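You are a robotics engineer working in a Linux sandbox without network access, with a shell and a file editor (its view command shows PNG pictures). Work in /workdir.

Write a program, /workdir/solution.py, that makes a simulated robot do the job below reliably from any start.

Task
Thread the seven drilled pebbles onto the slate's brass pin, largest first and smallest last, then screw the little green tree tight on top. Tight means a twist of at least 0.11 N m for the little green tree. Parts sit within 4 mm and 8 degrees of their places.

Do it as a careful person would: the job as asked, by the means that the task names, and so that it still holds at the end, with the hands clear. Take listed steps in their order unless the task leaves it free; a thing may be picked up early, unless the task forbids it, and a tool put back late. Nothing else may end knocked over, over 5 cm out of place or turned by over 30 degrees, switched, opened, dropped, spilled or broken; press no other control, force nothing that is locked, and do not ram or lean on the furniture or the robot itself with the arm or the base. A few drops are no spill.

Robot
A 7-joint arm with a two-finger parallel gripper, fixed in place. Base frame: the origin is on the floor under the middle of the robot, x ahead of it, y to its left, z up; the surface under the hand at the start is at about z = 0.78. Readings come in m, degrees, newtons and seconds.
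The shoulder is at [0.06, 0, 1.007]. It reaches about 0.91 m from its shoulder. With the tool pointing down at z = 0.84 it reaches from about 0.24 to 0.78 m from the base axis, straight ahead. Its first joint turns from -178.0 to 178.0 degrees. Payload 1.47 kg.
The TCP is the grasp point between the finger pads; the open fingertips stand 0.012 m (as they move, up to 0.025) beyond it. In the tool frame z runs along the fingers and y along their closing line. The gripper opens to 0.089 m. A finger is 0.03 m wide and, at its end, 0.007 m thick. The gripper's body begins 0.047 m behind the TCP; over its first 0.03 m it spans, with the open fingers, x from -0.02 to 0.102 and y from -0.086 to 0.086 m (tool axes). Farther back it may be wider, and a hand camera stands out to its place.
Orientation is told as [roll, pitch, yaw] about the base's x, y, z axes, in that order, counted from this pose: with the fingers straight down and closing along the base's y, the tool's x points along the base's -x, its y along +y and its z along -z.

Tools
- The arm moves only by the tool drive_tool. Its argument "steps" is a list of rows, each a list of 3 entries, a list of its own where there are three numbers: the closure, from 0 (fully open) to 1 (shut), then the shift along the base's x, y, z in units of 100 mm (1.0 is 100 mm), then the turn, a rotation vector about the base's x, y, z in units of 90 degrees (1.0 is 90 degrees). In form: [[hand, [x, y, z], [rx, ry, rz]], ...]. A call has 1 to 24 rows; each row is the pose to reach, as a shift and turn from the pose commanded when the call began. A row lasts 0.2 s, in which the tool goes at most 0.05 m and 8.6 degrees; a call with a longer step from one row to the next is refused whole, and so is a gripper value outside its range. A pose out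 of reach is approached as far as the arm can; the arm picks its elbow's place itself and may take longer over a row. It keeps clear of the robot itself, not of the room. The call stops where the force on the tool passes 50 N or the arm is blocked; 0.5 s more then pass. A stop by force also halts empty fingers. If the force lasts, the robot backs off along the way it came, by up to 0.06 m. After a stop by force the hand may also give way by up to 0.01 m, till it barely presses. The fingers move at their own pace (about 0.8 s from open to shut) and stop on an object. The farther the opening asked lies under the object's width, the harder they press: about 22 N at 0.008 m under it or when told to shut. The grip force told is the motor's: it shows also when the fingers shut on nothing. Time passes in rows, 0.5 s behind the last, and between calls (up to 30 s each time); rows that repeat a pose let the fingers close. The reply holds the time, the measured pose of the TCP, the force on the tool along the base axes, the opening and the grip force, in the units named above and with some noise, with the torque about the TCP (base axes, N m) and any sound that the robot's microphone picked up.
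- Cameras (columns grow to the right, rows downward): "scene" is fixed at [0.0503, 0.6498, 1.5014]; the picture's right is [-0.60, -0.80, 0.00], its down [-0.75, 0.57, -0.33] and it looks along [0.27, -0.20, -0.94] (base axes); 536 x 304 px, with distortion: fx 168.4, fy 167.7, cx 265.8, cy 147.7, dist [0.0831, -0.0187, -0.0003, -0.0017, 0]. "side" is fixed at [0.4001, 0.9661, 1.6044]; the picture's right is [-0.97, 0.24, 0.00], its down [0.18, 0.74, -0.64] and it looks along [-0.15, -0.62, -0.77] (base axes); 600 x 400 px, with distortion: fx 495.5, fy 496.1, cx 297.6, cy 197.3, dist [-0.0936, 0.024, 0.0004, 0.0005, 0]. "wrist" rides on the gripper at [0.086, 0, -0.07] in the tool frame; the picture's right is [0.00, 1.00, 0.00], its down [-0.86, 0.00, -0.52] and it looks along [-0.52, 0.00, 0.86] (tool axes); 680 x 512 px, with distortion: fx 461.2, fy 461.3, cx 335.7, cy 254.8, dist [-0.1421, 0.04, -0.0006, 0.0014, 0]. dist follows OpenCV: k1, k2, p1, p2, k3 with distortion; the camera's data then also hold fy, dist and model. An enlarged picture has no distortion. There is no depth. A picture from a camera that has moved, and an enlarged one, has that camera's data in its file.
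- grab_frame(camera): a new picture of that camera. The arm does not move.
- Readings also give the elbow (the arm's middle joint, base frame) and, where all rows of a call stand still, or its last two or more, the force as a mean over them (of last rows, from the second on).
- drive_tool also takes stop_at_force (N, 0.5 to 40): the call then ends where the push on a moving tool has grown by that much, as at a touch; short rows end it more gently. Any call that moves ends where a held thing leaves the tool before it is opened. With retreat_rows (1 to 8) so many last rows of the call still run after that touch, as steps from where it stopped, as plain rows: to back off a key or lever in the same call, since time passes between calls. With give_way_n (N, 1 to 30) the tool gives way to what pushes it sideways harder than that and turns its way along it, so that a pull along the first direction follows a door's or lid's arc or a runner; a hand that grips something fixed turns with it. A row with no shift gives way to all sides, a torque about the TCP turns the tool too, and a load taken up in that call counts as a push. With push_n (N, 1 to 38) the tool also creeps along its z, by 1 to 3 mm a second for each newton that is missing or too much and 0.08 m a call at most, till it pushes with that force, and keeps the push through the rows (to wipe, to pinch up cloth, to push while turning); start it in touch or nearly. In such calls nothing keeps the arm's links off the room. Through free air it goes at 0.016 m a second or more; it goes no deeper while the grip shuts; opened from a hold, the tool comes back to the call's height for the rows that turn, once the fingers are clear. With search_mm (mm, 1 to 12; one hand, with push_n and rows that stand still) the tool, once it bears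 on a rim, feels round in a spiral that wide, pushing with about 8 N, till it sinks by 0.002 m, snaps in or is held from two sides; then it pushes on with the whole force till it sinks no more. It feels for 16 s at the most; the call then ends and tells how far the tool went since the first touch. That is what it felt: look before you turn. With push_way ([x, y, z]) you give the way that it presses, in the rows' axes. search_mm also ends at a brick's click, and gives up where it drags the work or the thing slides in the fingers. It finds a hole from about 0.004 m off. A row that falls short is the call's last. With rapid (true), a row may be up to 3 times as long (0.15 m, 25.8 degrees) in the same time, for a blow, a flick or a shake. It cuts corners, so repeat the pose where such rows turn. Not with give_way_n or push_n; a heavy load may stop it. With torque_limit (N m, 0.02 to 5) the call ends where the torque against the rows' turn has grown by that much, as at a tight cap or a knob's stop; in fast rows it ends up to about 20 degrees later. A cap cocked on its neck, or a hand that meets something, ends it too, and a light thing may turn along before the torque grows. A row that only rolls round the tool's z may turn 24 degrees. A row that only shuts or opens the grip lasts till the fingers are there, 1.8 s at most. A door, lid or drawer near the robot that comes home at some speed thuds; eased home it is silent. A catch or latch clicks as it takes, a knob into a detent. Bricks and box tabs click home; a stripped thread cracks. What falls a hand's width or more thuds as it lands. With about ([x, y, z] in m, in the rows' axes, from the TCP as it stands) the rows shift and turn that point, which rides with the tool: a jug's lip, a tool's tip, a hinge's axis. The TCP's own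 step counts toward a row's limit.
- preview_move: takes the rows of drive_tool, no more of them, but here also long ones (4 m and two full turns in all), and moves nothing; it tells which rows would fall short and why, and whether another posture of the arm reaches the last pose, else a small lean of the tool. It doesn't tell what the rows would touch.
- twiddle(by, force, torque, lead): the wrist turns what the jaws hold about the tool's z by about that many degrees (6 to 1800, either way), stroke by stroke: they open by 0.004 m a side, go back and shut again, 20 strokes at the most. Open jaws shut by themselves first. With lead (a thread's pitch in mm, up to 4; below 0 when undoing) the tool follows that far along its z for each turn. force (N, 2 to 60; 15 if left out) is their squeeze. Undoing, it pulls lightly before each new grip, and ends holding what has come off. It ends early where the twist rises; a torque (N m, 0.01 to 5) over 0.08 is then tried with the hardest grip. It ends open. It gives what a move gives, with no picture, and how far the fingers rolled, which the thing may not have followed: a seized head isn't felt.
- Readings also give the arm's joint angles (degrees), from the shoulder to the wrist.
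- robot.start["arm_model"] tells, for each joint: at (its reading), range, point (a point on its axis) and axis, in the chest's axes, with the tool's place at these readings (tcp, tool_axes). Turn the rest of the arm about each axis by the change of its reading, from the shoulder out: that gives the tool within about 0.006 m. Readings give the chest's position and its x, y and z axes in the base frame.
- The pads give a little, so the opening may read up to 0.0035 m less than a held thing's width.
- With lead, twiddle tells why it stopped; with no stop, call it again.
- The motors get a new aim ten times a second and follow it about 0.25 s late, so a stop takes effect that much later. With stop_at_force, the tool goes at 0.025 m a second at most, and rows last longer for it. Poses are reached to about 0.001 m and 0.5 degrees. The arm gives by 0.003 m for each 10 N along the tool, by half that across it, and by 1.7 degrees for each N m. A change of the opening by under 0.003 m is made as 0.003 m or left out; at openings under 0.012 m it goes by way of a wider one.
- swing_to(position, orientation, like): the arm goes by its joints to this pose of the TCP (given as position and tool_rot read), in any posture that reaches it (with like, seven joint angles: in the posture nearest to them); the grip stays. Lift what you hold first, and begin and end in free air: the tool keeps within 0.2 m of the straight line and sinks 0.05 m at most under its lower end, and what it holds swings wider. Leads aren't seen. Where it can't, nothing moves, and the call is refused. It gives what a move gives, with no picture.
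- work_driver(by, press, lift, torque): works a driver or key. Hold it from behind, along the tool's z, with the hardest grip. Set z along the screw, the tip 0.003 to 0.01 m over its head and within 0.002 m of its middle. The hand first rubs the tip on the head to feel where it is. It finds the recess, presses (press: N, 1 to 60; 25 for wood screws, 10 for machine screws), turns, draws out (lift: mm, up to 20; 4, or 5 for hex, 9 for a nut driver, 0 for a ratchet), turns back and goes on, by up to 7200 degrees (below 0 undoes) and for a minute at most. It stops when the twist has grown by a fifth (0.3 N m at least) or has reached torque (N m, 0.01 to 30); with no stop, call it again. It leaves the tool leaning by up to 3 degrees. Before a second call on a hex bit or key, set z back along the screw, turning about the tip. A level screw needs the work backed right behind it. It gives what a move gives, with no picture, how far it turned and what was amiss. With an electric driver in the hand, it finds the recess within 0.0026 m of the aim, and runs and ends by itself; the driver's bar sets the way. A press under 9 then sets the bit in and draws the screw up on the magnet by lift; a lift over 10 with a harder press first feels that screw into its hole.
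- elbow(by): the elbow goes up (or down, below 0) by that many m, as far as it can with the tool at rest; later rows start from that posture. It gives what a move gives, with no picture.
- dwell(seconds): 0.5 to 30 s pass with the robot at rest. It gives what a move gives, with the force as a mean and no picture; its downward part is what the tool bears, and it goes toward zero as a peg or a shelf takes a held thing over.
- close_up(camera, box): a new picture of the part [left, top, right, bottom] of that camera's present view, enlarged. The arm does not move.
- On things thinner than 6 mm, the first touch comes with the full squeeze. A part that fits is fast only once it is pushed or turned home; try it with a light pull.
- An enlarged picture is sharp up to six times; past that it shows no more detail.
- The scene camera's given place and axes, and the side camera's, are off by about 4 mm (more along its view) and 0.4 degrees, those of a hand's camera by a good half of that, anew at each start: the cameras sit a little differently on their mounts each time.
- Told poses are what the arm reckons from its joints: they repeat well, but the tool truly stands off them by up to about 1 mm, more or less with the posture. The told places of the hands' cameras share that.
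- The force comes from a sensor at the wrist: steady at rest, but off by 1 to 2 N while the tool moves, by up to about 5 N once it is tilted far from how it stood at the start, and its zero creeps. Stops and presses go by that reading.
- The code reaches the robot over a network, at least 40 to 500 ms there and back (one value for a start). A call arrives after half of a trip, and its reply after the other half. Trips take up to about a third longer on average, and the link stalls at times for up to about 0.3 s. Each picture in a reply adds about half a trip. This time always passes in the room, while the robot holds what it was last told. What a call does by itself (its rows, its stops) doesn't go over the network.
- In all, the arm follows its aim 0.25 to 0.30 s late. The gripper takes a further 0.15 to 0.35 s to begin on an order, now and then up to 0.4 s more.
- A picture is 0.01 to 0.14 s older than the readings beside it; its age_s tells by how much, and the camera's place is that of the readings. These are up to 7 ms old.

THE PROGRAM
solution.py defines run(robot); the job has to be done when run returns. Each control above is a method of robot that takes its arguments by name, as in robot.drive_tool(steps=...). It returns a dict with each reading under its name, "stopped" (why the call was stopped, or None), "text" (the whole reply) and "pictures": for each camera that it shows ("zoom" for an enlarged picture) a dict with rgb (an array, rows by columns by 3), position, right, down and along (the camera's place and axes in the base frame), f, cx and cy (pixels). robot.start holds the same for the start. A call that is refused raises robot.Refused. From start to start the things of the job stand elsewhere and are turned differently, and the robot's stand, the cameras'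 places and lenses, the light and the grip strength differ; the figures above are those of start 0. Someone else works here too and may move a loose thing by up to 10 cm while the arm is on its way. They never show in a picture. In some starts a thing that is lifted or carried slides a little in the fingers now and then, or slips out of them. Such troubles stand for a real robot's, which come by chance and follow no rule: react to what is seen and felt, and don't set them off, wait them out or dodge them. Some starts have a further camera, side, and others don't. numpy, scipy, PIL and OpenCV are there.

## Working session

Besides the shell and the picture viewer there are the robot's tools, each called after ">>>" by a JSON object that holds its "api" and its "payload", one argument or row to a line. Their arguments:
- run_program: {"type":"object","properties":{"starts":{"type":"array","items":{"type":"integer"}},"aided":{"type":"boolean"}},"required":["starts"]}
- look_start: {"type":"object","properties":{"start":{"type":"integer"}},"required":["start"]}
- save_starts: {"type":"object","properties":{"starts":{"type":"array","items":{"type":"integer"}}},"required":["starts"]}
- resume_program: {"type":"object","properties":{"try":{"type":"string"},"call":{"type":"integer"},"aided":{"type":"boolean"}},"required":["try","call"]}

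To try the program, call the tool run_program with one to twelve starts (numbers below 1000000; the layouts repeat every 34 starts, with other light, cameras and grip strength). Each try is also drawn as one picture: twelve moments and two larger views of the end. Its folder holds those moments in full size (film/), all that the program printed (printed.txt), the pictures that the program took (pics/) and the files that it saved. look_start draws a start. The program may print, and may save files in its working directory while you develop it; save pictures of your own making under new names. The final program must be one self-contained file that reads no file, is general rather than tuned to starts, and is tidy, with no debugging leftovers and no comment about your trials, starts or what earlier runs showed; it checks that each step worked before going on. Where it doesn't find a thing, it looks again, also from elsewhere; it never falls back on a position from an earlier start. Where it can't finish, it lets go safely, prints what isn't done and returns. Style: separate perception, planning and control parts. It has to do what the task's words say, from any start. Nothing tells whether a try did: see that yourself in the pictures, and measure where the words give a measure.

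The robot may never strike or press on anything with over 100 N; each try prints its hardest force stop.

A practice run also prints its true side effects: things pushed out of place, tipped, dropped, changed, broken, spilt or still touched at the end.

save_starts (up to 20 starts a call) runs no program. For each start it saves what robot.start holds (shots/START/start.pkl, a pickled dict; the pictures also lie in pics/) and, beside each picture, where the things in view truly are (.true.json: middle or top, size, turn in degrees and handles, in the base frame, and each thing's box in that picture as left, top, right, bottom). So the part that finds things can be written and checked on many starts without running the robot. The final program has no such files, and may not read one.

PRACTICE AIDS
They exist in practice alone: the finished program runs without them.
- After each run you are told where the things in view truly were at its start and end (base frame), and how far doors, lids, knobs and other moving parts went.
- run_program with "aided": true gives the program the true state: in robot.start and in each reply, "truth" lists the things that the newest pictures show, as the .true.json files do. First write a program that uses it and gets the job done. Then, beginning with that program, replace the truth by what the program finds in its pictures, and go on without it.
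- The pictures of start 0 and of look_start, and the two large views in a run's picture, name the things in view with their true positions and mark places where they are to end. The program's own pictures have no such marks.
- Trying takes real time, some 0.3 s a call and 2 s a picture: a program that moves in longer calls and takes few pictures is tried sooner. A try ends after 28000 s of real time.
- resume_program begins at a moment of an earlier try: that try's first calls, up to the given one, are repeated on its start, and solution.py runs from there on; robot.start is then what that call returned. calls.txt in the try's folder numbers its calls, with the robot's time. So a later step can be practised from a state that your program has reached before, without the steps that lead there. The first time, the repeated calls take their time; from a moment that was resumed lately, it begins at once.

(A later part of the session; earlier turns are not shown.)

```bash
cd /workdir && cat src/head.py src/a_facts.py src/b_geometry.py dev/quiet.py
```

```text
"""Threads seven drilled pebbles onto the slate's pin and screws the little tree on top."""
from dataclasses import dataclass

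import cv2
import numpy as np
from scipy import ndimage
from scipy.optimize import least_squares
from scipy.spatial.transform import Rotation

# ---------------------------------------------------------------- the things of the job

BENCH_Z = 0.78
SLATE_TOP = BENCH_Z + 0.0235
SLATE_RADIUS = 0.072
PIN_TOP = BENCH_Z + 0.1545
PIN_RADIUS = 0.003
HOLE_RADIUS = 0.00375
NUT_RADIUS, NUT_LENGTH = 0.0127, 0.015
CROWN_RADIUS, CROWN_AT = 0.022, 0.0515     # the crown's middle lies that far from the nut's
TREE_LENGTH = 0.070
NUT_ENTRY = 0.0065          # the nut slides that far onto the pin before its thread takes
TREE = "tree"
TREE_SLOPE = 10.0           # a lying tree rests on its nut and its wider crown


@dataclass(frozen=True)
class Kind:
    """One of the pebbles; tint is (log red/green, log blue/green)."""
    name: str
    length: float
    width: float
    height: float
    tint: tuple

    def radius(self, angle):
        """Distance from the hole to the outline, at an angle (degrees) from the long axis."""
        a = np.radians(angle)
        return (np.abs(2 * np.cos(a) / self.length) ** 2.3
                + np.abs(2 * np.sin(a) / self.width) ** 2.3) ** (-1 / 2.3)

    def extent(self, angle):
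        """Width between two jaws that close along that angle from the long axis."""
        around = np.arange(0, 360, 3.0)
        return float(2 * (self.radius(around) * np.cos(np.radians(around - angle))).max())


KINDS = (                   # largest first
    Kind("grey", 0.085, 0.0564, 0.019, (0.05, -0.03)),
    Kind("red", 0.076, 0.0515, 0.018, (0.76, -0.33)),
    Kind("white", 0.066, 0.0465, 0.018, (0.06, -0.07)),
    Kind("green", 0.057, 0.0415, 0.017, (-0.30, -0.32)),
    Kind("black", 0.050, 0.0369, 0.017, (0.05, -0.01)),
    Kind("yellow", 0.042, 0.0319, 0.016, (0.22, -0.60)),
    Kind("blue", 0.035, 0.0273, 0.016, (-0.10, 0.30)),
)

# ---------------------------------------------------------------- geometry

UP = np.array([0.0, 0.0, 1.0])
TOOL_DOWN = np.diag([-1.0, 1.0, -1.0])
FULL_OPENING = 0.0887


def heading(degrees):
    """Level unit vector that points to this azimuth."""
    a = np.radians(degrees)
    return np.array([np.cos(a), np.sin(a), 0.0])


def azimuth(vector):
    return float(np.degrees(np.arctan2(vector[1], vector[0])))


def wrap(degrees, period=360.0):
    return (degrees + period / 2) % period - period / 2


def at_height(point, z):
    return np.array([point[0], point[1], z])


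def level_distance(a, b):
    return float(np.hypot(a[0] - b[0], a[1] - b[1]))


def tool_axes(az, lean):
    """Tool axes with the camera's side to azimuth az and the fingers leaning that way.

    The jaws' closing line stays level at every lean.
    """
    t = np.radians(lean)
    z = heading(az) * np.sin(t) - UP * np.cos(t)
    x = heading(az) * np.cos(t) + UP * np.sin(t)
    return np.stack([x, np.cross(z, x), z], axis=1)


def attitude_of(axes):
    """Azimuth and lean of tool axes, as tool_axes takes them."""
    az = azimuth([-axes[1, 1], axes[0, 1]])
    return az, float(np.degrees(np.arctan2(axes[:, 2] @ heading(az), -axes[2, 2])))


def axes_of(tool_rot):
    return Rotation.from_euler("xyz", tool_rot, degrees=True).as_matrix() @ TOOL_DOWN


def tool_rot_of(axes):
    return Rotation.from_matrix(axes @ TOOL_DOWN).as_euler("xyz", degrees=True)


def fingertip(opening):
    """How far the fingertips stand beyond the TCP; the fingers swing on 55 mm links."""
    return np.sqrt(0.055 ** 2 - (opening / 2 - 0.009) ** 2) - 0.0299


class Kinematics:
    """The arm's joints as the robot tells them, in the base frame."""

    def __init__(self, start):
        model = start["arm_model"]
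        chest, turn = np.array(start["chest position"]), np.array(start["chest axes"])
        self.at = np.array(model["at"])
        self.low, self.high = np.array(model["range"]).T
        self.points = chest + np.array(model["point"]) @ turn
        self.axes = np.array(model["axis"]) @ turn
        self.axes /= np.linalg.norm(self.axes, axis=1, keepdims=True)
        self.tcp = chest + np.array(model["tcp"]) @ turn
        self.tool = axes_of(start["tool_rot"])
        self.shoulder = self.points[0]

    def radial(self, point):
        """Azimuth of a point as seen from the shoulder."""
        return azimuth(point - self.shoulder)

    def forward(self, joints):
        """TCP, tool axes, and each joint's point and axis."""
        turns = Rotation.from_rotvec(self.axes * np.radians(joints - self.at)[:, None]).as_matrix()
        turn, shift = np.eye(3), np.zeros(3)
        points, axes = np.empty((7, 3)), np.empty((7, 3))
        for i in range(7):
            points[i], axes[i] = turn @ self.points[i] + shift, turn @ self.axes[i]
            turn = turn @ turns[i]
            shift = points[i] - turn @ self.points[i]
        return turn @ self.tcp + shift, turn @ self.tool, points, axes

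    def solve(self, tcp, axes, seed, margin=8.0):
        """Joint angles near seed for this pose, or None."""
        joints = np.array(seed, float)
        weight = np.array([1, 1, 0.35, 1, 1, 1, 1])
        for _ in range(40):
            place, tool, points, lines = self.forward(joints)
            miss = np.r_[tcp - place, 0.2 * Rotation.from_matrix(axes @ tool.T).as_rotvec()]
            if np.linalg.norm(miss) < 3e-4:
                return joints
            jacobian = np.vstack([np.cross(lines, place - points).T, 0.2 * lines.T]) * weight
            step = weight * (jacobian.T @ np.linalg.solve(jacobian @ jacobian.T + 1e-4 * np.eye(6), miss))
            step *= min(1.0, 0.4 / np.abs(step).max())
            joints = np.clip(joints + np.degrees(step), self.low + margin, self.high - margin)
        return None

    def postures(self, tcp, az, lean):
        """Elbow-up postures for this pose, the least strained first."""
        axes = tool_axes(az, lean)
        wrist = self.radial(tcp - 0.25 * axes[:, 2])
        aside = wrap(az - wrist)
        found = []
        for roll, bend in ((0, 50), (0, -30), (70, 50), (-70, 50), (70, -50), (-70, -50)):
            joints = self.solve(tcp, axes, [wrist, 10, 0, 115, roll, bend, np.clip(-aside - roll, -160, 160)])
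            if joints is not None and all(np.abs(joints - other).max() > 25 for other in found):
                found.append(joints)
        return sorted(found, key=self.strain)

    def strain(self, joints):
        """Grows toward the joints' ends, with a swung-out elbow and with a stretched arm."""
        room = np.minimum(joints - self.low, self.high - joints)
        return float((np.maximum(0, 35 - room) ** 2).sum() / 500 + (joints[2] / 60) ** 2
                     + (joints[4] / 120) ** 2 + (max(0, 55 - joints[3]) / 20) ** 2)

import builtins, pickle
_log = open('log.txt', 'w'); _views = []; _truth = {}
np.set_printoptions(precision=4, suppress=True, linewidth=200)
def dbg(*a): builtins.print(*a, file=_log, flush=True)
def dbg_move(tag, o, extra=''):
    dbg(tag, o['t'], o['position'], o['tool_rot'], 'F', o['wrist_force'], 'M', o['moment'], 'op', o['opening'], 'q', [round(q) for q in o['joint angles']], extra if len(extra) else '', (o['stopped'] or '')[:70], 'OUT' if 'out of reach' in o['text'] else '')
def dbg_view(view, o, drift):
    import sys
    f = sys._getframe(3)
    for t in o.get('truth') or []: _truth[t['name']] = t
    _views.append(dict(tag=f.f_code.co_name, line=f.f_lineno, position=view.position, axes=view.axes, hidden=view.hidden, hand=view.hand, told=view.picture['position'], tcp=o['position'], rot=o['tool_rot'], opening=o['opening'], truth=o.get('truth'), t=o['t']))
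    dbg('view', len(_views) - 1, f.f_code.co_name, o['t'], 'drift', np.round(drift, 1))
    pickle.dump(_views, open('views.pkl', 'wb'))
def dbg_thing(name, thing):
    t = _truth.get('little green tree' if name == 'tree' else name + ' drilled pebble')
    err = '' if t is None else 'err %s yaw %.0f tilt %s z %s' % (np.round((thing.place - t['centre'])[:2] * 1000, 1), wrap(thing.yaw - t['yaw'], 180), t['tilt'], t['centre'][2])
    dbg('   seen', name, thing.place, 'yaw %.0f score %.2f' % (thing.yaw, thing.score), err)
def dbg_end(job): dbg('END', job.scene.wanted(), job.tight, job.arm.reading['t'])
```

```bash
cd /workdir && cat src/c_perception.py
```

```text
# ---------------------------------------------------------------- perception

class View:
    """One picture with the camera's place and lens; shift and turn correct the told mount."""

    def __init__(self, picture, shift=(0, 0, 0), turn=(0, 0, 0)):
        told = np.stack([picture["right"], picture["down"], picture["along"]], axis=1)
        self.picture = picture
        self.position = picture["position"] + told @ np.asarray(shift, float)
        self.axes = told @ Rotation.from_rotvec(turn).as_matrix()
        self.focal = np.array([picture["f"], picture.get("fy", picture["f"])])
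        self.centre = np.array([picture["cx"], picture["cy"]])
        self.dist = np.array(picture.get("dist", np.zeros(5)), float)
        self.hidden = []            # outlines of what is left out of the picture
        self.hand = None            # TCP and tool axes as the picture was taken

    def project(self, points):
        """Pixels (column, row) of points; NaN for points far outside the lens's field."""
        local = (np.asarray(points, float) - self.position) @ self.axes
        depth = np.where(local[..., 2] > 1e-3, local[..., 2], np.nan)
        a, b = local[..., 0] / depth, local[..., 1] / depth
        r2 = np.where(a * a + b * b < 2.0, a * a + b * b, np.nan)
        k1, k2, p1, p2, k3 = self.dist
        bulge = 1 + r2 * (k1 + r2 * (k2 + r2 * k3))
        u = a * bulge + 2 * p1 * a * b + p2 * (r2 + 2 * a * a)
        v = b * bulge + p1 * (r2 + 2 * b * b) + 2 * p2 * a * b
        return np.stack([u, v], axis=-1) * self.focal + self.centre

    def slide(self, point, z):
        """The point at height z on the line of sight through point."""
        ray = point - self.position
        return self.position + ray * (z - self.position[2]) / ray[..., 2:]

    def slant(self, point):
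        """Tangent of the angle between the line of sight to point and the vertical."""
        return level_distance(point, self.position) / (self.position[2] - point[2])

    def in_hand(self, point):
        """A point in the tool frame."""
        tcp, axes = self.hand
        return axes.T @ (point - tcp)

    def hide_hand(self, opening):
        """Leaves the fingers and the palm out of the picture."""
        tcp, axes = self.hand
        inner, tip = opening / 2 - 0.002, fingertip(opening) + 0.003
        finger = [(inner, tip), (inner + 0.013, tip), (inner, -0.04), (inner + 0.032, -0.04)]
        bodies = [[(x, side * y, z) for x in (-0.018, 0.018) for y, z in finger] for side in (1, -1)]
        bodies.append([(x, y, z) for x in (-0.03, 0.03) for y in (-0.05, 0.05) for z in (-0.046, -0.06)])
        for corners in bodies:
            pixels = self.project(tcp + np.array(corners) @ axes.T)
            pixels = pixels[np.isfinite(pixels).all(axis=1)]
            if len(pixels) > 2:
                self.hidden.append(cv2.convexHull(np.round(pixels).astype(np.int32)))

    def colours(self, points, grain=0.0):
        """Log colours at a 2-D array of points, smoothed over grain (m); NaN where unseen."""
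        image = self.picture["rgb"].astype(np.float32)
        spread = grain * self.focal[0] / np.linalg.norm(points.mean(axis=(0, 1)) - self.position)
        if spread > 0.4:
            image = cv2.GaussianBlur(image, (0, 0), spread)
        image = np.log(image + 8)
        for outline in self.hidden:
            cv2.fillConvexPoly(image, outline, (np.nan,) * 3)
        pixels = np.nan_to_num(self.project(points), nan=-10).astype(np.float32)
        return cv2.remap(image, pixels[..., 0], pixels[..., 1], cv2.INTER_LINEAR,
                         borderMode=cv2.BORDER_CONSTANT, borderValue=(np.nan,) * 3)


def square_grid(centre, half, step, az=0.0):
    """Level grid of points; its columns run along az."""
    ticks = np.arange(-round(half / step), round(half / step) + 1) * step
    return centre + ticks[None, :, None] * heading(az) + ticks[:, None, None] * heading(az + 90)


def polar_grid(centre, angles, radii):
    ways = np.array([heading(angle) for angle in angles])
    return centre + ways[:, None, :] * np.asarray(radii)[None, :, None]


def tint(colours):
    return colours[..., [0, 2]] - colours[..., 1:2]


def is_grey(colours):
    t = tint(colours)
    return (t[..., 0] > -0.12) & (t[..., 0] < 0.24) & (np.abs(t[..., 1]) < 0.2)


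def is_brass(colours):
    t = tint(colours)
    return (t[..., 1] < -0.35) & (t[..., 0] > -0.05) & (t[..., 0] < -0.62 * t[..., 1])


def is_leaf(colours):
    t = tint(colours)
    return (t[..., 0] < -0.25) & (t[..., 1] < -0.2)


def is_wood(colours):
    t = tint(colours)
    return (t[..., 0] > 0.17) & (t[..., 1] > -1.6 * t[..., 0]) & (t[..., 1] < 0.03)


def ring_mean(image, inner, outer):
    """Mean of image over a ring (radii in cells) round each cell."""
    y, x = np.ogrid[-int(outer):int(outer) + 1, -int(outer):int(outer) + 1]
    ring = ((np.hypot(x, y) >= inner) & (np.hypot(x, y) <= outer)).astype(np.float32)
    return cv2.filter2D(image.astype(np.float32), -1, ring / ring.sum(), borderType=cv2.BORDER_CONSTANT)


def peaks(score, least, apart, most):
    """Cells (row, column) of the highest local maxima, the best first."""
    score = np.nan_to_num(score, nan=-np.inf)
    cells = np.argwhere((score >= ndimage.maximum_filter(score, 2 * apart + 1)) & (score > least))
    chosen = []
    for cell in sorted(map(tuple, cells), key=lambda cell: -score[cell]):
        if all(np.hypot(cell[0] - other[0], cell[1] - other[1]) > apart for other in chosen):
            chosen.append(cell)
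        if len(chosen) == most:
            break
    return chosen


@dataclass
class Pebble:
    kind: Kind
    hole: np.ndarray        # the middle of the hole's upper end
    yaw: float              # azimuth of the long axis
    score: float

    @property
    def place(self):
        return self.hole

    @property
    def floor(self):
        return self.hole[2] - self.kind.height + 0.001

    def columns(self):
        """Upright cylinders (x, y, top, radius) that cover it."""
        reach = (self.kind.length - self.kind.width) / 2 * heading(self.yaw)
        return [(*(self.hole + share * reach), self.kind.width / 2) for share in (-1, 0, 1)]


def find_pebbles(view, centre, half, floor=BENCH_Z):
    """The drilled pebbles that lie at height floor round centre, as {kind: Pebble}."""
    points = square_grid(at_height(centre, floor + 0.016), half, 0.001)
    light = view.colours(points, 0.0005).max(axis=2)
    unseen = ndimage.maximum_filter(np.isnan(light), 9)
    light = np.nan_to_num(light)
    blurred = cv2.GaussianBlur(light, (0, 0), 1.2)
    around = np.min([np.roll(blurred, np.round(7.5 * heading(a)[:2]).astype(int), axis=(0, 1))
                     for a in range(0, 360, 30)], axis=0)
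    depth = np.where(unseen, 0, around - blurred)
    darkness = np.where(depth > 0.1, ring_mean(light, 5, 8) - ring_mean(light, 0, 3), 0)
    found = {}
    for cell in peaks(darkness, 0.2, 8, 40):
        pebble = match_outline(view, points[cell], floor)
        if pebble and (pebble.kind not in found or pebble.score > found[pebble.kind].score):
            found[pebble.kind] = pebble
    return found


def match_outline(view, hole, floor):
    """The pebble whose colour and outline are seen round this hole, or None."""
    angles, radii = np.arange(0, 360, 5.0), np.arange(0.004, 0.052, 0.0005)
    middle = at_height(hole, floor + 0.009)
    points = polar_grid(middle, angles, radii)
    colours = view.colours(points, 0.0003)
    colours[np.linalg.norm(points - view.slide(hole, middle[2]), axis=2) < 0.006] = np.nan
    face = colours[:, radii < 0.0125]
    if np.isnan(face).mean() > 0.7:
        return None
    face_tint = np.nanmedian(tint(face), axis=(0, 1))
    change = np.roll(colours, -2, axis=1) - np.roll(colours, 2, axis=1)
    edge = np.hypot(change.mean(axis=2), 2.5 * np.linalg.norm(tint(change), axis=2))
    edge[:, :2] = edge[:, -2:] = np.nan
    seen = np.isfinite(edge)
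    edge = np.nan_to_num(edge ** 2 / (edge ** 2 + 0.2 ** 2))
    on_outline = 0.5 * (edge + ndimage.maximum_filter1d(edge, 5, axis=1))
    within = np.maximum.accumulate(edge, axis=1)
    away = view.slant(middle) * np.cos(np.radians(angles - azimuth(middle - view.position)))
    flank = 0.004 * away ** 2 - 0.0015 * away          # a slanting look shows the pebble's side too
    yaws, rays = np.arange(0, 180, 3.0), np.arange(len(angles))
    best = None
    for kind in KINDS:
        off_colour = min(np.linalg.norm(face_tint - fade * np.array(kind.tint)) for fade in (1, 0.8, 0.6))
        if off_colour > 0.33:
            continue
        outline = kind.radius(angles[None] - yaws[:, None]) + flank + 0.0003
        cells = np.minimum(np.round((outline - radii[0]) / 0.0005).astype(int), len(radii) - 1)
        visible = seen[rays, cells]
        fit = (on_outline[rays, cells] - 0.8 * within[rays, cells - 10]) * visible
        scores = fit.sum(axis=1) / np.maximum(visible.sum(axis=1), 0.85 * len(angles)) - 0.3 * off_colour
        if best is None or scores.max() > best.score:
            best = Pebble(kind, at_height(hole, floor + kind.height - 0.001),
                          float(yaws[scores.argmax()]), float(scores.max()))
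    return best if best and best.score > 0.1 else None


def find_slates(view, centre, half):
    """Places where the slate may stand, as (score, tip of its pin): a grey patch under a brass tip."""
    points = square_grid(at_height(centre, SLATE_TOP - 0.008), half, 0.002)
    colours = view.colours(points, 0.001)
    seen = np.isfinite(colours[..., 0])
    grey = is_grey(colours) & (colours[..., 1] < 5.4)
    within = ring_mean(grey, 12, 27) / np.maximum(ring_mean(seen, 12, 27), 0.75)
    beyond = ring_mean(grey, 36, 44) / np.maximum(ring_mean(seen, 36, 44), 0.3)
    brass = is_brass(view.colours(points + (PIN_TOP - 0.005 - points[0, 0, 2]) * UP, 0.0005))
    tips = ndimage.maximum_filter(ring_mean(brass, 0, 1), 9)
    patch = cv2.GaussianBlur(within - beyond, (0, 0), 2)
    return [(float(patch[cell] + 0.5 * tips[cell]), at_height(points[cell], PIN_TOP))
            for cell in peaks(patch, 0.45, 25, 3)]


def rim_strength(colours, radius, angles):
    """For each cell, how much of a circle (radius in cells) round it runs along a colour edge."""
    colours = cv2.GaussianBlur(colours, (0, 0), 1.2)
    slopes = np.gradient(colours, axis=(0, 1))
    total = np.zeros(colours.shape[:2], np.float32)
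    for angle in angles:
        x, y = heading(angle)[:2]
        across = np.nan_to_num(np.linalg.norm(x * slopes[1] + y * slopes[0], axis=2))
        shift = np.float32([[1, 0, -radius * x], [0, 1, -radius * y]])
        total += cv2.warpAffine((across / (across + 0.06)).astype(np.float32), shift, total.shape[::-1])
    return total / len(angles)


def find_pin(view, near, half):
    """The pin's tip, seen from above within half of near and taken at near's height, or None."""
    step = 0.0001
    points = square_grid(near - 0.001 * UP, half + PIN_RADIUS, step)
    colours = view.colours(points)
    angles = np.arange(0, 360, 10.0)
    if view.slant(near) > 0.03:                         # the shaft joins the tip's nearer side
        angles = azimuth(near - view.position) + np.linspace(-95, 95, 25)
    brass = is_brass(colours) | (colours[..., 1] > 5.5)
    score = rim_strength(colours, PIN_RADIUS / step, angles) * ring_mean(brass, 0, 0.85 * PIN_RADIUS / step)
    cell = np.unravel_index(score.argmax(), score.shape)
    dbg('   pin score %.2f' % score[cell], points[cell], 'slant %.2f' % view.slant(near))
    return points[cell] + 0.001 * UP if score[cell] > 0.3 else None


def fit_mount(sightings):
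    """The camera's true shift and turn on the hand, from (view, pin's tip) seen in several poses."""
    pixels = [view.project(tip) for view, tip in sightings]
    first = sightings[0][1]

    def misfit(x):
        errors = []
        for (view, tip), pixel in zip(sightings, pixels):
            seen = View(view.picture, x[:3], x[3:6]).project(first + x[6:]) - pixel
            errors.append(seen / view.focal * np.linalg.norm(tip - view.position) / 0.00025)
        return np.r_[np.concatenate(errors), x[:3] / 0.003, x[3:6] / 0.004, x[8] / 0.001]

    fit = least_squares(misfit, np.zeros(9), loss="soft_l1", x_scale=0.001)
    dbg('   mount', fit.x * 1000, 'res', fit.fun[:-7] * 0.25)
    return fit.x[:3], fit.x[3:6], first + fit.x[6:]


@dataclass
class Tree:
    nut: np.ndarray         # the middle of the nut
    yaw: float              # azimuth from the nut to the crown
    score: float

    @property
    def place(self):
        return self.along(CROWN_AT / 2)

    @property
    def floor(self):
        return self.nut[2] - NUT_RADIUS - 0.001

    def columns(self):
        """Upright cylinders (x, y, top, radius) that cover it."""
        return [(*(self.along(distance) + radius * UP), radius) for distance, radius
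                in ((0, NUT_RADIUS), (CROWN_AT / 2, 0.006), (CROWN_AT, CROWN_RADIUS))]

    def along(self, distance):
        """The point on the tree's axis that far from the nut's middle."""
        slope = np.radians(TREE_SLOPE)
        return self.nut + distance * (np.cos(slope) * heading(self.yaw) + np.sin(slope) * UP)


def find_tree(view, centre, half, floor=BENCH_Z):
    """The lying tree: a brass nut with a speckled green crown at its right distance, or None."""
    points = square_grid(at_height(centre, floor + 0.016), half, 0.001)
    colours = view.colours(points, 0.0004)
    leaves = view.colours(points + 0.010 * UP, 0.0004)
    light = np.nan_to_num(leaves[..., 1], nan=4.5)
    rough = ring_mean(np.abs(light - cv2.GaussianBlur(light, (0, 0), 2)) > 0.09, 0, 4)
    crown = is_leaf(leaves) & (rough > 0.25)
    brass = is_brass(colours)
    nuts = ring_mean(brass, 0, 8) - ring_mean(brass, 15, 20)
    best = None
    for cell in peaks(nuts, 0.3, 15, 12):
        offsets = points[crown] - points[cell]
        distance = np.hypot(offsets[:, 0], offsets[:, 1])
        near = offsets[(distance > 0.035) & (distance < 0.072)]
        if len(near) < 100:
            continue
        middle = np.median(near, axis=0)
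        bunched = (np.linalg.norm(near - middle, axis=1) < 0.026).sum()
        score = float(nuts[cell] * min(1.0, bunched / 300))
        if score > 0.25 and (best is None or score > best.score):
            best = Tree(at_height(points[cell], floor + NUT_RADIUS + 0.001), azimuth(middle), score)
    return best and centre_tree(view, best)


def centre_tree(view, tree):
    """The tree, placed by the outline of its nut's free end and the middle of its crown."""
    points = square_grid(tree.nut, 0.028, 0.0004)
    brass = ndimage.binary_opening(is_brass(view.colours(points, 0.0002)), np.ones((4, 4)))
    blobs, count = ndimage.label(ndimage.binary_closing(brass, np.ones((6, 6))))
    crown = square_grid(tree.along(CROWN_AT), 0.032, 0.0004)
    leaves = crown[is_leaf(view.colours(crown, 0.0002))]
    if not count or len(leaves) < 200:
        return tree
    nut = points[blobs == 1 + np.bincount(blobs.ravel())[1:].argmax()]
    around = np.radians(np.arange(0, 360, 10))[:, None]
    for _ in range(2):
        way, side = heading(tree.yaw), heading(tree.yaw + 90)
        rim = np.cos(around) * side + np.sin(around) * np.cross(tree.along(1) - tree.nut, side)
        rim = view.slide(tree.along(-NUT_LENGTH / 2) + NUT_RADIUS * rim, tree.nut[2])
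        along = np.percentile(nut @ way, 0.5) - (rim @ way).min()
        across = np.percentile((nut - tree.nut) @ side, (1, 99)).mean()
        skew = np.percentile((leaves - tree.nut) @ side, (0.5, 99.5)).mean() - across
        tree = Tree(tree.nut + along * way + across * side, tree.yaw + float(np.degrees(skew / CROWN_AT)), tree.score)
    return tree


def find_hole(view, near):
    """The middle of the held pebble's hole, seen from straight above, or None."""
    step = 0.00015
    points = square_grid(near, 0.022, step)
    colours = view.colours(points)
    score = rim_strength(colours, HOLE_RADIUS / step, np.arange(0, 360, 10.0))
    cell = np.unravel_index(score.argmax(), score.shape)
    dbg('   hole score %.2f' % score[cell], (points[cell] - near) * 1000)
    return points[cell] if score[cell] > 0.25 else None


def find_held_nut(view, near, az):
    """The middle of the held nut's lower end, taken at near's height, by the rear part of its rim; or None."""
    step = 0.0002
    points = square_grid(near, 0.009 + NUT_RADIUS, step, az)
    middle = len(points) // 2
    score = rim_strength(view.colours(points), NUT_RADIUS / step, np.linspace(135, 225, 31))[middle]
    found = peaks(score[None], 0.85 * score.max(), 5, 3)
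    dbg('   nut', [(round(float(score[c]), 2), round((c - middle) * step * 1000, 1)) for _, c in peaks(score[None], 0.3, 5, 4)])
    return points[middle, min(found)[1]] if score.max() > 0.4 else None


def shows_crown(view, middle):
    """Whether the tree's crown stands round middle, seen from above."""
    points = square_grid(middle, 0.04, 0.001)
    leaves = points[is_leaf(view.colours(points, 0.0004))]
    dbg('   crown', len(leaves), (np.median(leaves, axis=0) - middle) * 1000 if len(leaves) else '')
    return len(leaves) > 300 and level_distance(np.median(leaves, axis=0), middle) < 0.012


class Ground:
    """A map of the bench from many views: where there is wood, and how near the clutter is."""
    STEP, HALF = 0.005, 1.1

    def __init__(self, shoulder):
        self.points = square_grid(at_height(shoulder, BENCH_Z), self.HALF, self.STEP)
        self.seen = np.zeros(self.points.shape[:2], int)
        self.wood = np.zeros_like(self.seen)
        self.room = np.ones(self.seen.shape)
        self.beyond_stand = np.linalg.norm(self.points[..., :2] - shoulder[:2], axis=2) > 0.56

    def add(self, view):
        colours = view.colours(self.points, 0.002)
        self.seen += np.isfinite(colours[..., 0])
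        self.wood += is_wood(colours)

    def mark_clutter(self, columns):
        """Clutter is every sizeable patch that isn't wood, apart from the known things' columns."""
        patches = (2 * self.wood < self.seen) & self.beyond_stand
        for x, y, _, radius in columns:
            patches &= np.hypot(self.points[..., 0] - x, self.points[..., 1] - y) > radius + 0.014
        patches = ndimage.binary_opening(patches, np.ones((5, 5)))
        if patches.any():
            self.room = ndimage.distance_transform_edt(~patches) * self.STEP

    def room_at(self, points):
        """Level distance from each point to the nearest clutter."""
        cells = np.round((np.atleast_2d(points)[:, :2] - self.points[0, 0, :2]) / self.STEP).astype(int)
        cells = np.clip(cells, 0, len(self.room) - 1)
        return self.room[cells[:, 1], cells[:, 0]]


class Scene:
    """What is known of the job's things."""

    def __init__(self, shoulder):
        self.ground = Ground(shoulder)
        self.loose = {}             # name: Pebble or Tree, for what lies about
        self.last_seen = {}         # name: place, kept when a thing is lost
        self.stacked = []           # the kinds on the pin, from the bottom up
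        self.tree_on_pin = False
        self.pin = np.array([np.nan, np.nan, PIN_TOP])      # its tip
        self.pin_lost = False
        self.bench_places = []      # where things have lain, so there is bench

    def wanted(self):
        """Names of the things that are not on the pin yet."""
        return [kind.name for kind in KINDS if kind not in self.stacked] + ([] if self.tree_on_pin else [TREE])

    def find(self, view, centre, half, floor=BENCH_Z):
        """The wanted things that this view shows, by name."""
        found = {kind.name: pebble for kind, pebble in find_pebbles(view, centre, half, floor).items()}
        found[TREE] = find_tree(view, centre, half, floor)
        return {name: found[name] for name in self.wanted() if found.get(name)}

    def keep(self, name, thing):
        self.loose[name], self.last_seen[name] = thing, thing.place

    def level(self):
        """Height of the stack's top."""
        return SLATE_TOP + sum(kind.height for kind in self.stacked)

    def top(self):
        """Height of the tallest of the job's things."""
        return self.pin[2] + (TREE_LENGTH if self.tree_on_pin else 0)

    def cairn_columns(self):
        x, y, _ = self.pin
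        tops = SLATE_TOP + np.cumsum([kind.height for kind in self.stacked])
        return ([(x, y, SLATE_TOP - 0.003, SLATE_RADIUS - 0.006), (x, y, self.pin[2], PIN_RADIUS + 0.004)]
                + [(x, y, top, kind.length / 2) for top, kind in zip(tops, self.stacked)])

    def loose_columns(self, but=None):
        return [column for name, thing in self.loose.items() if name != but for column in thing.columns()]
```

```bash
cd /workdir && cat src/d_planning.py src/e_control.py
```

```text
# ---------------------------------------------------------------- planning

THREAD_LEAN = 49.0      # the camera looks down the held pebble's hole; the pin passes between it and the palm
JAW_ROOM = 0.016        # the jaws come down that much wider than the thing
HEADROOM = 0.028        # the hand travels that high over the tallest of the job's things


@dataclass
class Pose:
    tcp: np.ndarray
    az: float
    lean: float

    @property
    def axes(self):
        return tool_axes(self.az, self.lean)

    def at(self, z):
        return Pose(at_height(self.tcp, z), self.az, self.lean)


def pose_with(offset, point, az, lean):
    """The pose that brings a point of the hand (offset, in the tool frame) to point."""
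    return Pose(point - tool_axes(az, lean) @ offset, az, lean)


@dataclass
class Grasp:
    pose: Pose
    width: float
    fits_pin: bool          # False where the thing can only be taken to a handier place
    joints: np.ndarray = None   # the posture at travelling height

    @property
    def opening(self):
        return min(FULL_OPENING, self.width + JAW_ROOM)

    def resembles(self, other):
        return (self.pose.lean == other.pose.lean and abs(wrap(self.pose.az - other.pose.az)) < 25
                and level_distance(self.pose.tcp, other.pose.tcp) < 0.02)


def hand_spheres(opening):
    """Spheres (x, y, z, radius in the tool frame) that cover the hand."""
    half, tip = opening / 2, fingertip(opening)
    one_side = [(x, half + 0.004, tip - back, 0.005) for x in (-0.011, 0, 0.011) for back in (0.004, 0.016, 0.028)]
    one_side += [(0, half + 0.010, tip - 0.038, 0.015), (0, half + 0.026, -0.05, 0.017),
                 (0, half / 2 + 0.035, -0.075, 0.02), (0.004, 0.02, -0.072, 0.028),
                 (-0.044, 0.012, -0.094, 0.016), (-0.044, 0.012, -0.112, 0.016)]
    middle = [(0, 0, -0.11, 0.04), (0, 0, -0.15, 0.042), (0, 0, -0.195, 0.046), (0, 0, -0.245, 0.056),
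              (0.055, 0, -0.10, 0.016), (0.094, 0, -0.083, 0.025)]
    return np.array(middle + [(x, side * y, z, r) for x, y, z, r in one_side for side in (1, -1)])


def lowest(tcp, axes, spheres):
    return float((tcp[2] + spheres[:, :3] @ axes[2] - spheres[:, 3]).min())


def pebble_grasp(pebble, az, lean):
    """The pads' lower corners just clear the floor, and the pads hold the pebble's girth at its middle."""
    width = pebble.kind.extent(az + 90 - pebble.yaw)
    slope, girth = np.radians(max(abs(lean), 0.1)), pebble.kind.height / 2 - 0.001
    behind = girth * np.tan(slope)
    ahead = min(girth / np.tan(slope), 0.03 / np.cos(slope) - behind)
    side = 1 if lean >= 0 else -1
    corner = at_height(pebble.hole, pebble.floor + 0.0015) - side * (ahead - behind) / 2 * heading(az)
    pose = pose_with(np.array([-0.015 * side, 0, fingertip(width) - 0.0005]), corner, az, lean)
    return Grasp(pose, width, lean == THREAD_LEAN)


def pebble_grasps(pebble):
    """Ways to take a pebble, each with a cost."""
    for lean, cost in ((THREAD_LEAN, 0), (25, 5), (0, 5), (-20, 5.5)):
        for turn in (0, 180) + ((90, 270) if pebble.kind.length < 0.08 else ()):
            for skew in (0,) if turn % 180 else (0, -8, 8):
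                yield cost + 1.5 * bool(turn % 180) + 0.6 * bool(skew), pebble_grasp(pebble, pebble.yaw + turn + skew, lean)


def tree_grasp(tree, az, lean, fits_pin):
    """The fingertips just clear the floor; for the pin, the nut's free end lies at the pads' edge."""
    x, slope = -0.0085 if fits_pin else 0.0, np.radians(lean)
    deepest = 0.015 * abs(np.sin(slope)) + fingertip(2 * NUT_RADIUS) * np.cos(slope)
    under_tcp = tree.floor + 0.0008 + deepest - tree.nut[2]
    nut = np.array([x, 0, (x * np.sin(slope) + under_tcp) / np.cos(slope)])
    return Grasp(pose_with(nut, tree.nut, az, lean), 2 * NUT_RADIUS, fits_pin)


def tree_grasps(tree):
    """Ways to take the tree by its nut, each with a cost; only with the crown ahead can it be turned upright."""
    for lean, cost in ((-10, 0), (-20, 0.7), (0, 1.0)):
        yield cost, tree_grasp(tree, tree.yaw, lean, True)
    for turn, lean in ((0, 15), (180, -15), (180, 10), (180, 35)):
        yield 5, tree_grasp(tree, tree.yaw + turn, lean, False)


class Planner:
    """Chooses grasps, postures and ways for the scene as it is known."""

    def __init__(self, kinematics, scene):
        self.kinematics, self.scene = kinematics, scene
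        self.failed = []            # grasps that didn't work

    def travel_height(self, pose):
        """Height of the TCP at which the hand, so turned, passes over all of the job's things."""
        return self.scene.top() + HEADROOM - lowest(np.zeros(3), pose.axes, hand_spheres(0.03))

    def crowding(self, pose, opening, columns):
        """Cost of the hand's nearness to things and clutter when it comes down to pose; infinite if it hits."""
        spheres = hand_spheres(opening)
        centres, radii = pose.tcp + spheres[:, :3] @ pose.axes.T, spheres[:, 3]
        gap = 1.0
        for x, y, top, radius in columns:
            aside = np.maximum(0, np.hypot(centres[:, 0] - x, centres[:, 1] - y) - radius)
            gap = min(gap, (np.hypot(aside, np.maximum(0, centres[:, 2] - top)) - radii).min())
        low = centres[:, 2] - radii < BENCH_Z + 0.145
        room = (self.scene.ground.room_at(centres) - radii)[low].min(initial=1.0)
        if gap < 0:
            return np.inf
        return 3 * max(0, 1 - gap / 0.012) ** 2 + 4 * max(0, 1 - room / 0.065) ** 2

    def reach_down(self, pose, joints):
        """(cost, posture at travelling height) of the best way to go straight down to pose and up again."""
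        best = (np.inf, None)
        heights = np.linspace(pose.tcp[2], max(pose.tcp[2], self.travel_height(pose)), 4)[1:]
        for posture in self.kinematics.postures(pose.tcp, pose.az, pose.lean)[:3]:
            strain = self.kinematics.strain(posture)
            for z in heights:
                posture = self.kinematics.solve(at_height(pose.tcp, z), pose.axes, posture)
                if posture is None:
                    break
                strain = max(strain, self.kinematics.strain(posture))
            else:
                cost = strain + np.abs(posture - joints).sum() / 600
                best = min(best, (cost, posture), key=lambda option: option[0])
        return best

    def cheapest(self, options, joints):
        """Of (cost, pose, result) options, the result that costs least with the arm's strain, and its posture."""
        best = (np.inf, None, None)
        for cost, pose, result in sorted(options, key=lambda option: option[0]):
            if cost >= best[0]:
                break
            strain, posture = self.reach_down(pose, joints)
            if cost + strain < best[0]:
                best = (cost + strain, result, posture)
        dbg('   cheapest %.2f' % best[0])
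        return best[1:]

    def grasp(self, name, joints):
        """The best way to take a loose thing, or None."""
        thing = self.scene.loose[name]
        columns = self.scene.cairn_columns() + self.scene.loose_columns(but=name)
        options = [(cost + self.crowding(grasp.pose, grasp.opening, columns) + 2.5 * sum(map(grasp.resembles, self.failed)),
                    grasp.pose, grasp)
                   for cost, grasp in (tree_grasps(thing) if name == TREE else pebble_grasps(thing))]
        grasp, posture = self.cheapest(options, joints)
        return grasp and Grasp(grasp.pose, grasp.width, grasp.fits_pin, posture)

    def over_pin(self, offset, lean, z, opening, joints):
        """Pose and posture for lowering the hand's point offset down the pin to height z.

        The hand stays turned aside from the arm, whose wrist would otherwise stand straight.
        """
        pin = self.scene.pin
        poses = [pose_with(offset, at_height(pin, z), self.kinematics.radial(pin) + side * aside, lean)
                 for side in (1, -1) for aside in (35, 50, 65)]
        columns = self.scene.loose_columns()
        return self.cheapest([(self.crowding(pose, opening, columns), pose, pose) for pose in poses], joints)

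    def sighting(self, pose, mount, past):
        """Pose, shifted so that the camera sees the pin's tip right behind the point past (tool frame)."""
        eye, ray = pose.tcp + pose.axes @ mount, pose.axes @ (past - mount)
        seen = eye + ray * (self.scene.pin[2] - eye[2]) / ray[2]
        return Pose(pose.tcp + self.scene.pin - seen, pose.az, pose.lean)

    def set_down(self, grasp, joints):
        """Pose and posture that put the held thing on a free place, from which it is easily taken again."""
        places = self.scene.bench_places
        columns = np.array(self.scene.cairn_columns() + self.scene.loose_columns())
        options = []
        for spot in ((a + b) / 2 for i, a in enumerate(places) for b in places[:i + 1]):
            room = min((np.hypot(*(columns[:, :2] - spot[:2]).T) - columns[:, 3]).min(),
                       self.scene.ground.room_at(spot)[0])
            awkward = (abs(level_distance(spot, self.kinematics.shoulder) - 0.52) / 0.12) ** 2
            for aside in (-40, 40) if room > 0.05 else ():
                pose = Pose(at_height(spot, grasp.pose.tcp[2]), self.kinematics.radial(spot) + aside, grasp.pose.lean)
                again = Pose(at_height(spot, BENCH_Z + 0.027), pose.az, THREAD_LEAN)
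                cost = sum(self.crowding(each, grasp.opening, columns) for each in (pose, again))
                options.append((cost + awkward + 30 * max(0, 0.1 - room), pose, pose))
        return self.cheapest(options, joints)

    def strokes(self, z, sweep):
        """First pose and posture for strokes that turn the crown, at height z, clockwise by sweep."""
        middle = at_height(self.scene.pin, z)
        radial = self.kinematics.radial(middle)
        best = (np.inf, None, None)
        for lean in (0, 12, 24):
            for posture in self.kinematics.postures(middle, radial, lean)[:1]:
                ends = [self.kinematics.solve(middle, tool_axes(radial + side * sweep / 2, lean), posture)
                        for side in (1, -1)]
                pose = Pose(middle, radial + sweep / 2, lean)
                over = pose.at(self.travel_height(pose))
                ends.append(None if ends[0] is None else self.kinematics.solve(over.tcp, over.axes, ends[0]))
                if all(end is not None for end in ends):
                    cost = max(map(self.kinematics.strain, ends)) + lean / 24
                    best = min(best, (cost, pose, ends[2]), key=lambda option: option[0])
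        return best[1:]

    def route(self, start, goal, spheres, floor, stray, depth=3):
        """Postures to swing through, so that the hand stays over floor and within stray of the straight way."""
        poses = [self.kinematics.forward(start + share * (goal - start))[:2] for share in np.linspace(0, 1, 11)]
        places = np.array([tcp for tcp, _ in poses])
        lows = [lowest(tcp, axes, spheres) for tcp, axes in poses]
        off_line = np.linalg.norm(places - np.linspace(places[0], places[-1], 11), axis=1).max()
        clear = min(lows) > min(floor, lows[0] - 0.003, lows[-1] - 0.003)
        sinks = min(places[0, 2], places[-1, 2]) - places[:, 2].min()
        if clear and off_line < stray and sinks < 0.035:
            return [goal]
        if depth == 0:
            return [goal] if clear else None
        halfway, axes = (places[0] + places[-1]) / 2, poses[5][1]
        for rise in (0.02, 0.08):
            point = halfway + max(0, floor + rise - lowest(halfway, axes, spheres)) * UP
            middle = self.kinematics.solve(point, axes, (start + goal) / 2)
            first = middle is not None and self.route(start, middle, spheres, floor, stray, depth - 1)
            second = first and self.route(middle, goal, spheres, floor, stray, depth - 1)
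            if second:
                return first + second
        return None

    def hub(self, point):
        """A high, easy posture on this point's side of the robot."""
        radial = self.kinematics.radial(point)
        tcp = at_height(self.kinematics.shoulder, 1.08) + 0.48 * heading(radial)
        return self.kinematics.postures(tcp, radial, 15)[0]


# ---------------------------------------------------------------- control

class Trouble(Exception):
    """A step didn't work; the job goes on from a fresh look."""


class Arm:
    """Moves the hand, and keeps the pose last commanded, from which drive_tool counts its rows."""

    def __init__(self, robot):
        self.robot = robot
        self.reading = robot.start
        self.closure = 0.0
        self.held = None            # the grasp, while there is a thing between the jaws
        self.tcp, self.axes = self.measured()

    def measured(self):
        return np.array(self.reading["position"]), axes_of(self.reading["tool_rot"])

    def point(self, offset):
        """Where a point of the hand (tool frame) is."""
        tcp, axes = self.measured()
        return tcp + axes @ offset

    def offset(self, point):
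        """A point in the tool frame."""
        tcp, axes = self.measured()
        return axes.T @ (point - tcp)

    @property
    def pose(self):
        return Pose(self.tcp, *attitude_of(self.axes))

    @property
    def joints(self):
        return np.array(self.reading["joint angles"])

    @property
    def opening(self):
        return self.reading["opening"]

    @property
    def force(self):
        return np.array(self.reading.get("mean force", self.reading["wrist_force"]))

    def check_hold(self):
        if self.held and self.opening < self.held.width - 0.012:
            self.held = None
            raise Trouble("it slipped out of the fingers")

    def drive(self, poses, **options):
        """Drives through (tcp, axes) poses; False if the robot stopped on the way."""
        for first in range(0, len(poses), 24):
            part = poses[first:first + 24]
            rows = [[self.closure, ((tcp - self.tcp) * 10).tolist(),
                     (Rotation.from_matrix(axes @ self.axes.T).as_rotvec(degrees=True) / 90).tolist()]
                    for tcp, axes in part]
            self.reading = self.robot.drive_tool(steps=rows, **options)
            dbg_move('drive', self.reading, options)
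            short = bool(self.reading["stopped"]) or "out of reach" in self.reading["text"]
            self.tcp, self.axes = self.stopping_place([(self.tcp, self.axes)] + part) if short else part[-1]
            self.check_hold()
            if short:
                return False
        return True

    def stopping_place(self, poses):
        """The commanded pose after a stop: on the rows' line, as far along as the hand got."""
        tcp, axes = self.measured()
        between = [(a + share * (b - a), Rotation.from_matrix(p + share * (q - p)).as_matrix())
                   for (a, p), (b, q) in zip(poses, poses[1:]) for share in np.linspace(0, 1, 21)]
        misses = [np.linalg.norm(a - tcp) + 0.05 * np.linalg.norm(p - axes) for a, p in between]
        return between[np.argmin(misses)] if min(misses) < 0.004 else (tcp, axes)

    def move(self, goal, step=0.04, turn=7.5, rest=1, **options):
        """Goes straight to a pose, or to a place of the TCP; False if the robot stopped on the way."""
        tcp, axes = (goal.tcp, goal.axes) if isinstance(goal, Pose) else (goal, self.axes)
        rotation = Rotation.from_matrix(axes @ self.axes.T).as_rotvec()
        rows = int(np.ceil(max(1, np.linalg.norm(tcp - self.tcp) / step, np.degrees(np.linalg.norm(rotation)) / turn)))
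        poses = [(self.tcp + share * (tcp - self.tcp), Rotation.from_rotvec(share * rotation).as_matrix() @ self.axes)
                 for share in np.arange(1, rows + 1) / rows]
        return self.drive(poses + poses[-1:] * rest, **options)

    def go(self, goal, **options):
        """Like move, where a stop on the way is a trouble."""
        if not self.move(goal, **options):
            raise Trouble("the hand was stopped on its way")

    def bring(self, offset, point, **options):
        """Shifts the hand so that a point of it (tool frame) comes to point."""
        self.go(point - self.axes @ offset, **options)

    def set_jaws(self, opening):
        """Sets the opening that the next rows ask for."""
        self.closure = float(np.clip(1 - opening / FULL_OPENING, 0, 1))

    def jaws(self, opening):
        self.set_jaws(opening)
        self.drive([(self.tcp, self.axes)] * 3)

    def feel(self):
        """Force and twist about the vertical at rest."""
        self.drive([(self.tcp, self.axes)] * 4)
        return self.force, self.reading["moment"][2]

    def swing(self, tcp, axes, joints):
        self.reading = self.robot.swing_to(position=tcp.tolist(), orientation=tool_rot_of(axes).tolist(),
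                                           like=joints.tolist())
        dbg_move('swing', self.reading, np.round(joints))
        self.tcp, self.axes = self.measured() if self.reading["stopped"] else (tcp, axes)
        self.check_hold()
        if self.reading["stopped"]:
            raise Trouble("the arm was stopped in a swing")


class Camera:
    """The wrist camera, with the correction of its mount."""

    def __init__(self, robot, arm):
        self.robot, self.arm = robot, arm
        self.lens = robot.start["pictures"]["wrist"]
        self.correction = (np.zeros(3), np.zeros(3))
        self.mount_axes = arm.measured()[1].T @ View(self.lens).axes
        self.told_mounts = [arm.offset(self.lens["position"])]

    @property
    def mount(self):
        """The camera's told place in the tool frame; the arm creeps between a reading and a picture, hence the mean."""
        return np.mean(self.told_mounts, axis=0)

    def view(self, reply, name):
        picture, axes = reply["pictures"][name], self.arm.measured()[1]
        self.told_mounts.append(self.arm.offset(picture["position"]))
        view = View(picture, *self.correction)
        view.hand = (picture["position"] - axes @ self.mount, axes)
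        view.hide_hand(self.arm.opening)
        dbg_view(view, dict(self.arm.reading, truth=reply.get('truth')), (view.hand[0] - self.arm.tcp) * 1000)
        return view

    def whole(self):
        return self.view(self.robot.grab_frame(camera="wrist"), "wrist")

    def close_up(self, point, radius):
        """An enlarged view of what lies within radius of point."""
        right, down, along = (self.arm.measured()[1] @ self.mount_axes).T
        told = dict(self.lens, position=self.arm.point(self.mount), right=right, down=down, along=along)
        guess = View(told, *self.correction)
        rows, columns = self.lens["rgb"].shape[:2]
        high = np.clip(guess.focal[0] * radius / ((point - guess.position) @ along), rows / 12, rows / 2)
        half = np.array([high * columns / rows, high])
        middle = np.clip(np.nan_to_num(guess.project(point)), half, np.array([columns, rows]) - half)
        box = [int(edge) for edge in (*(middle - half), *(middle + half))]
        return self.view(self.robot.close_up(camera="wrist", box=box), "zoom")
```

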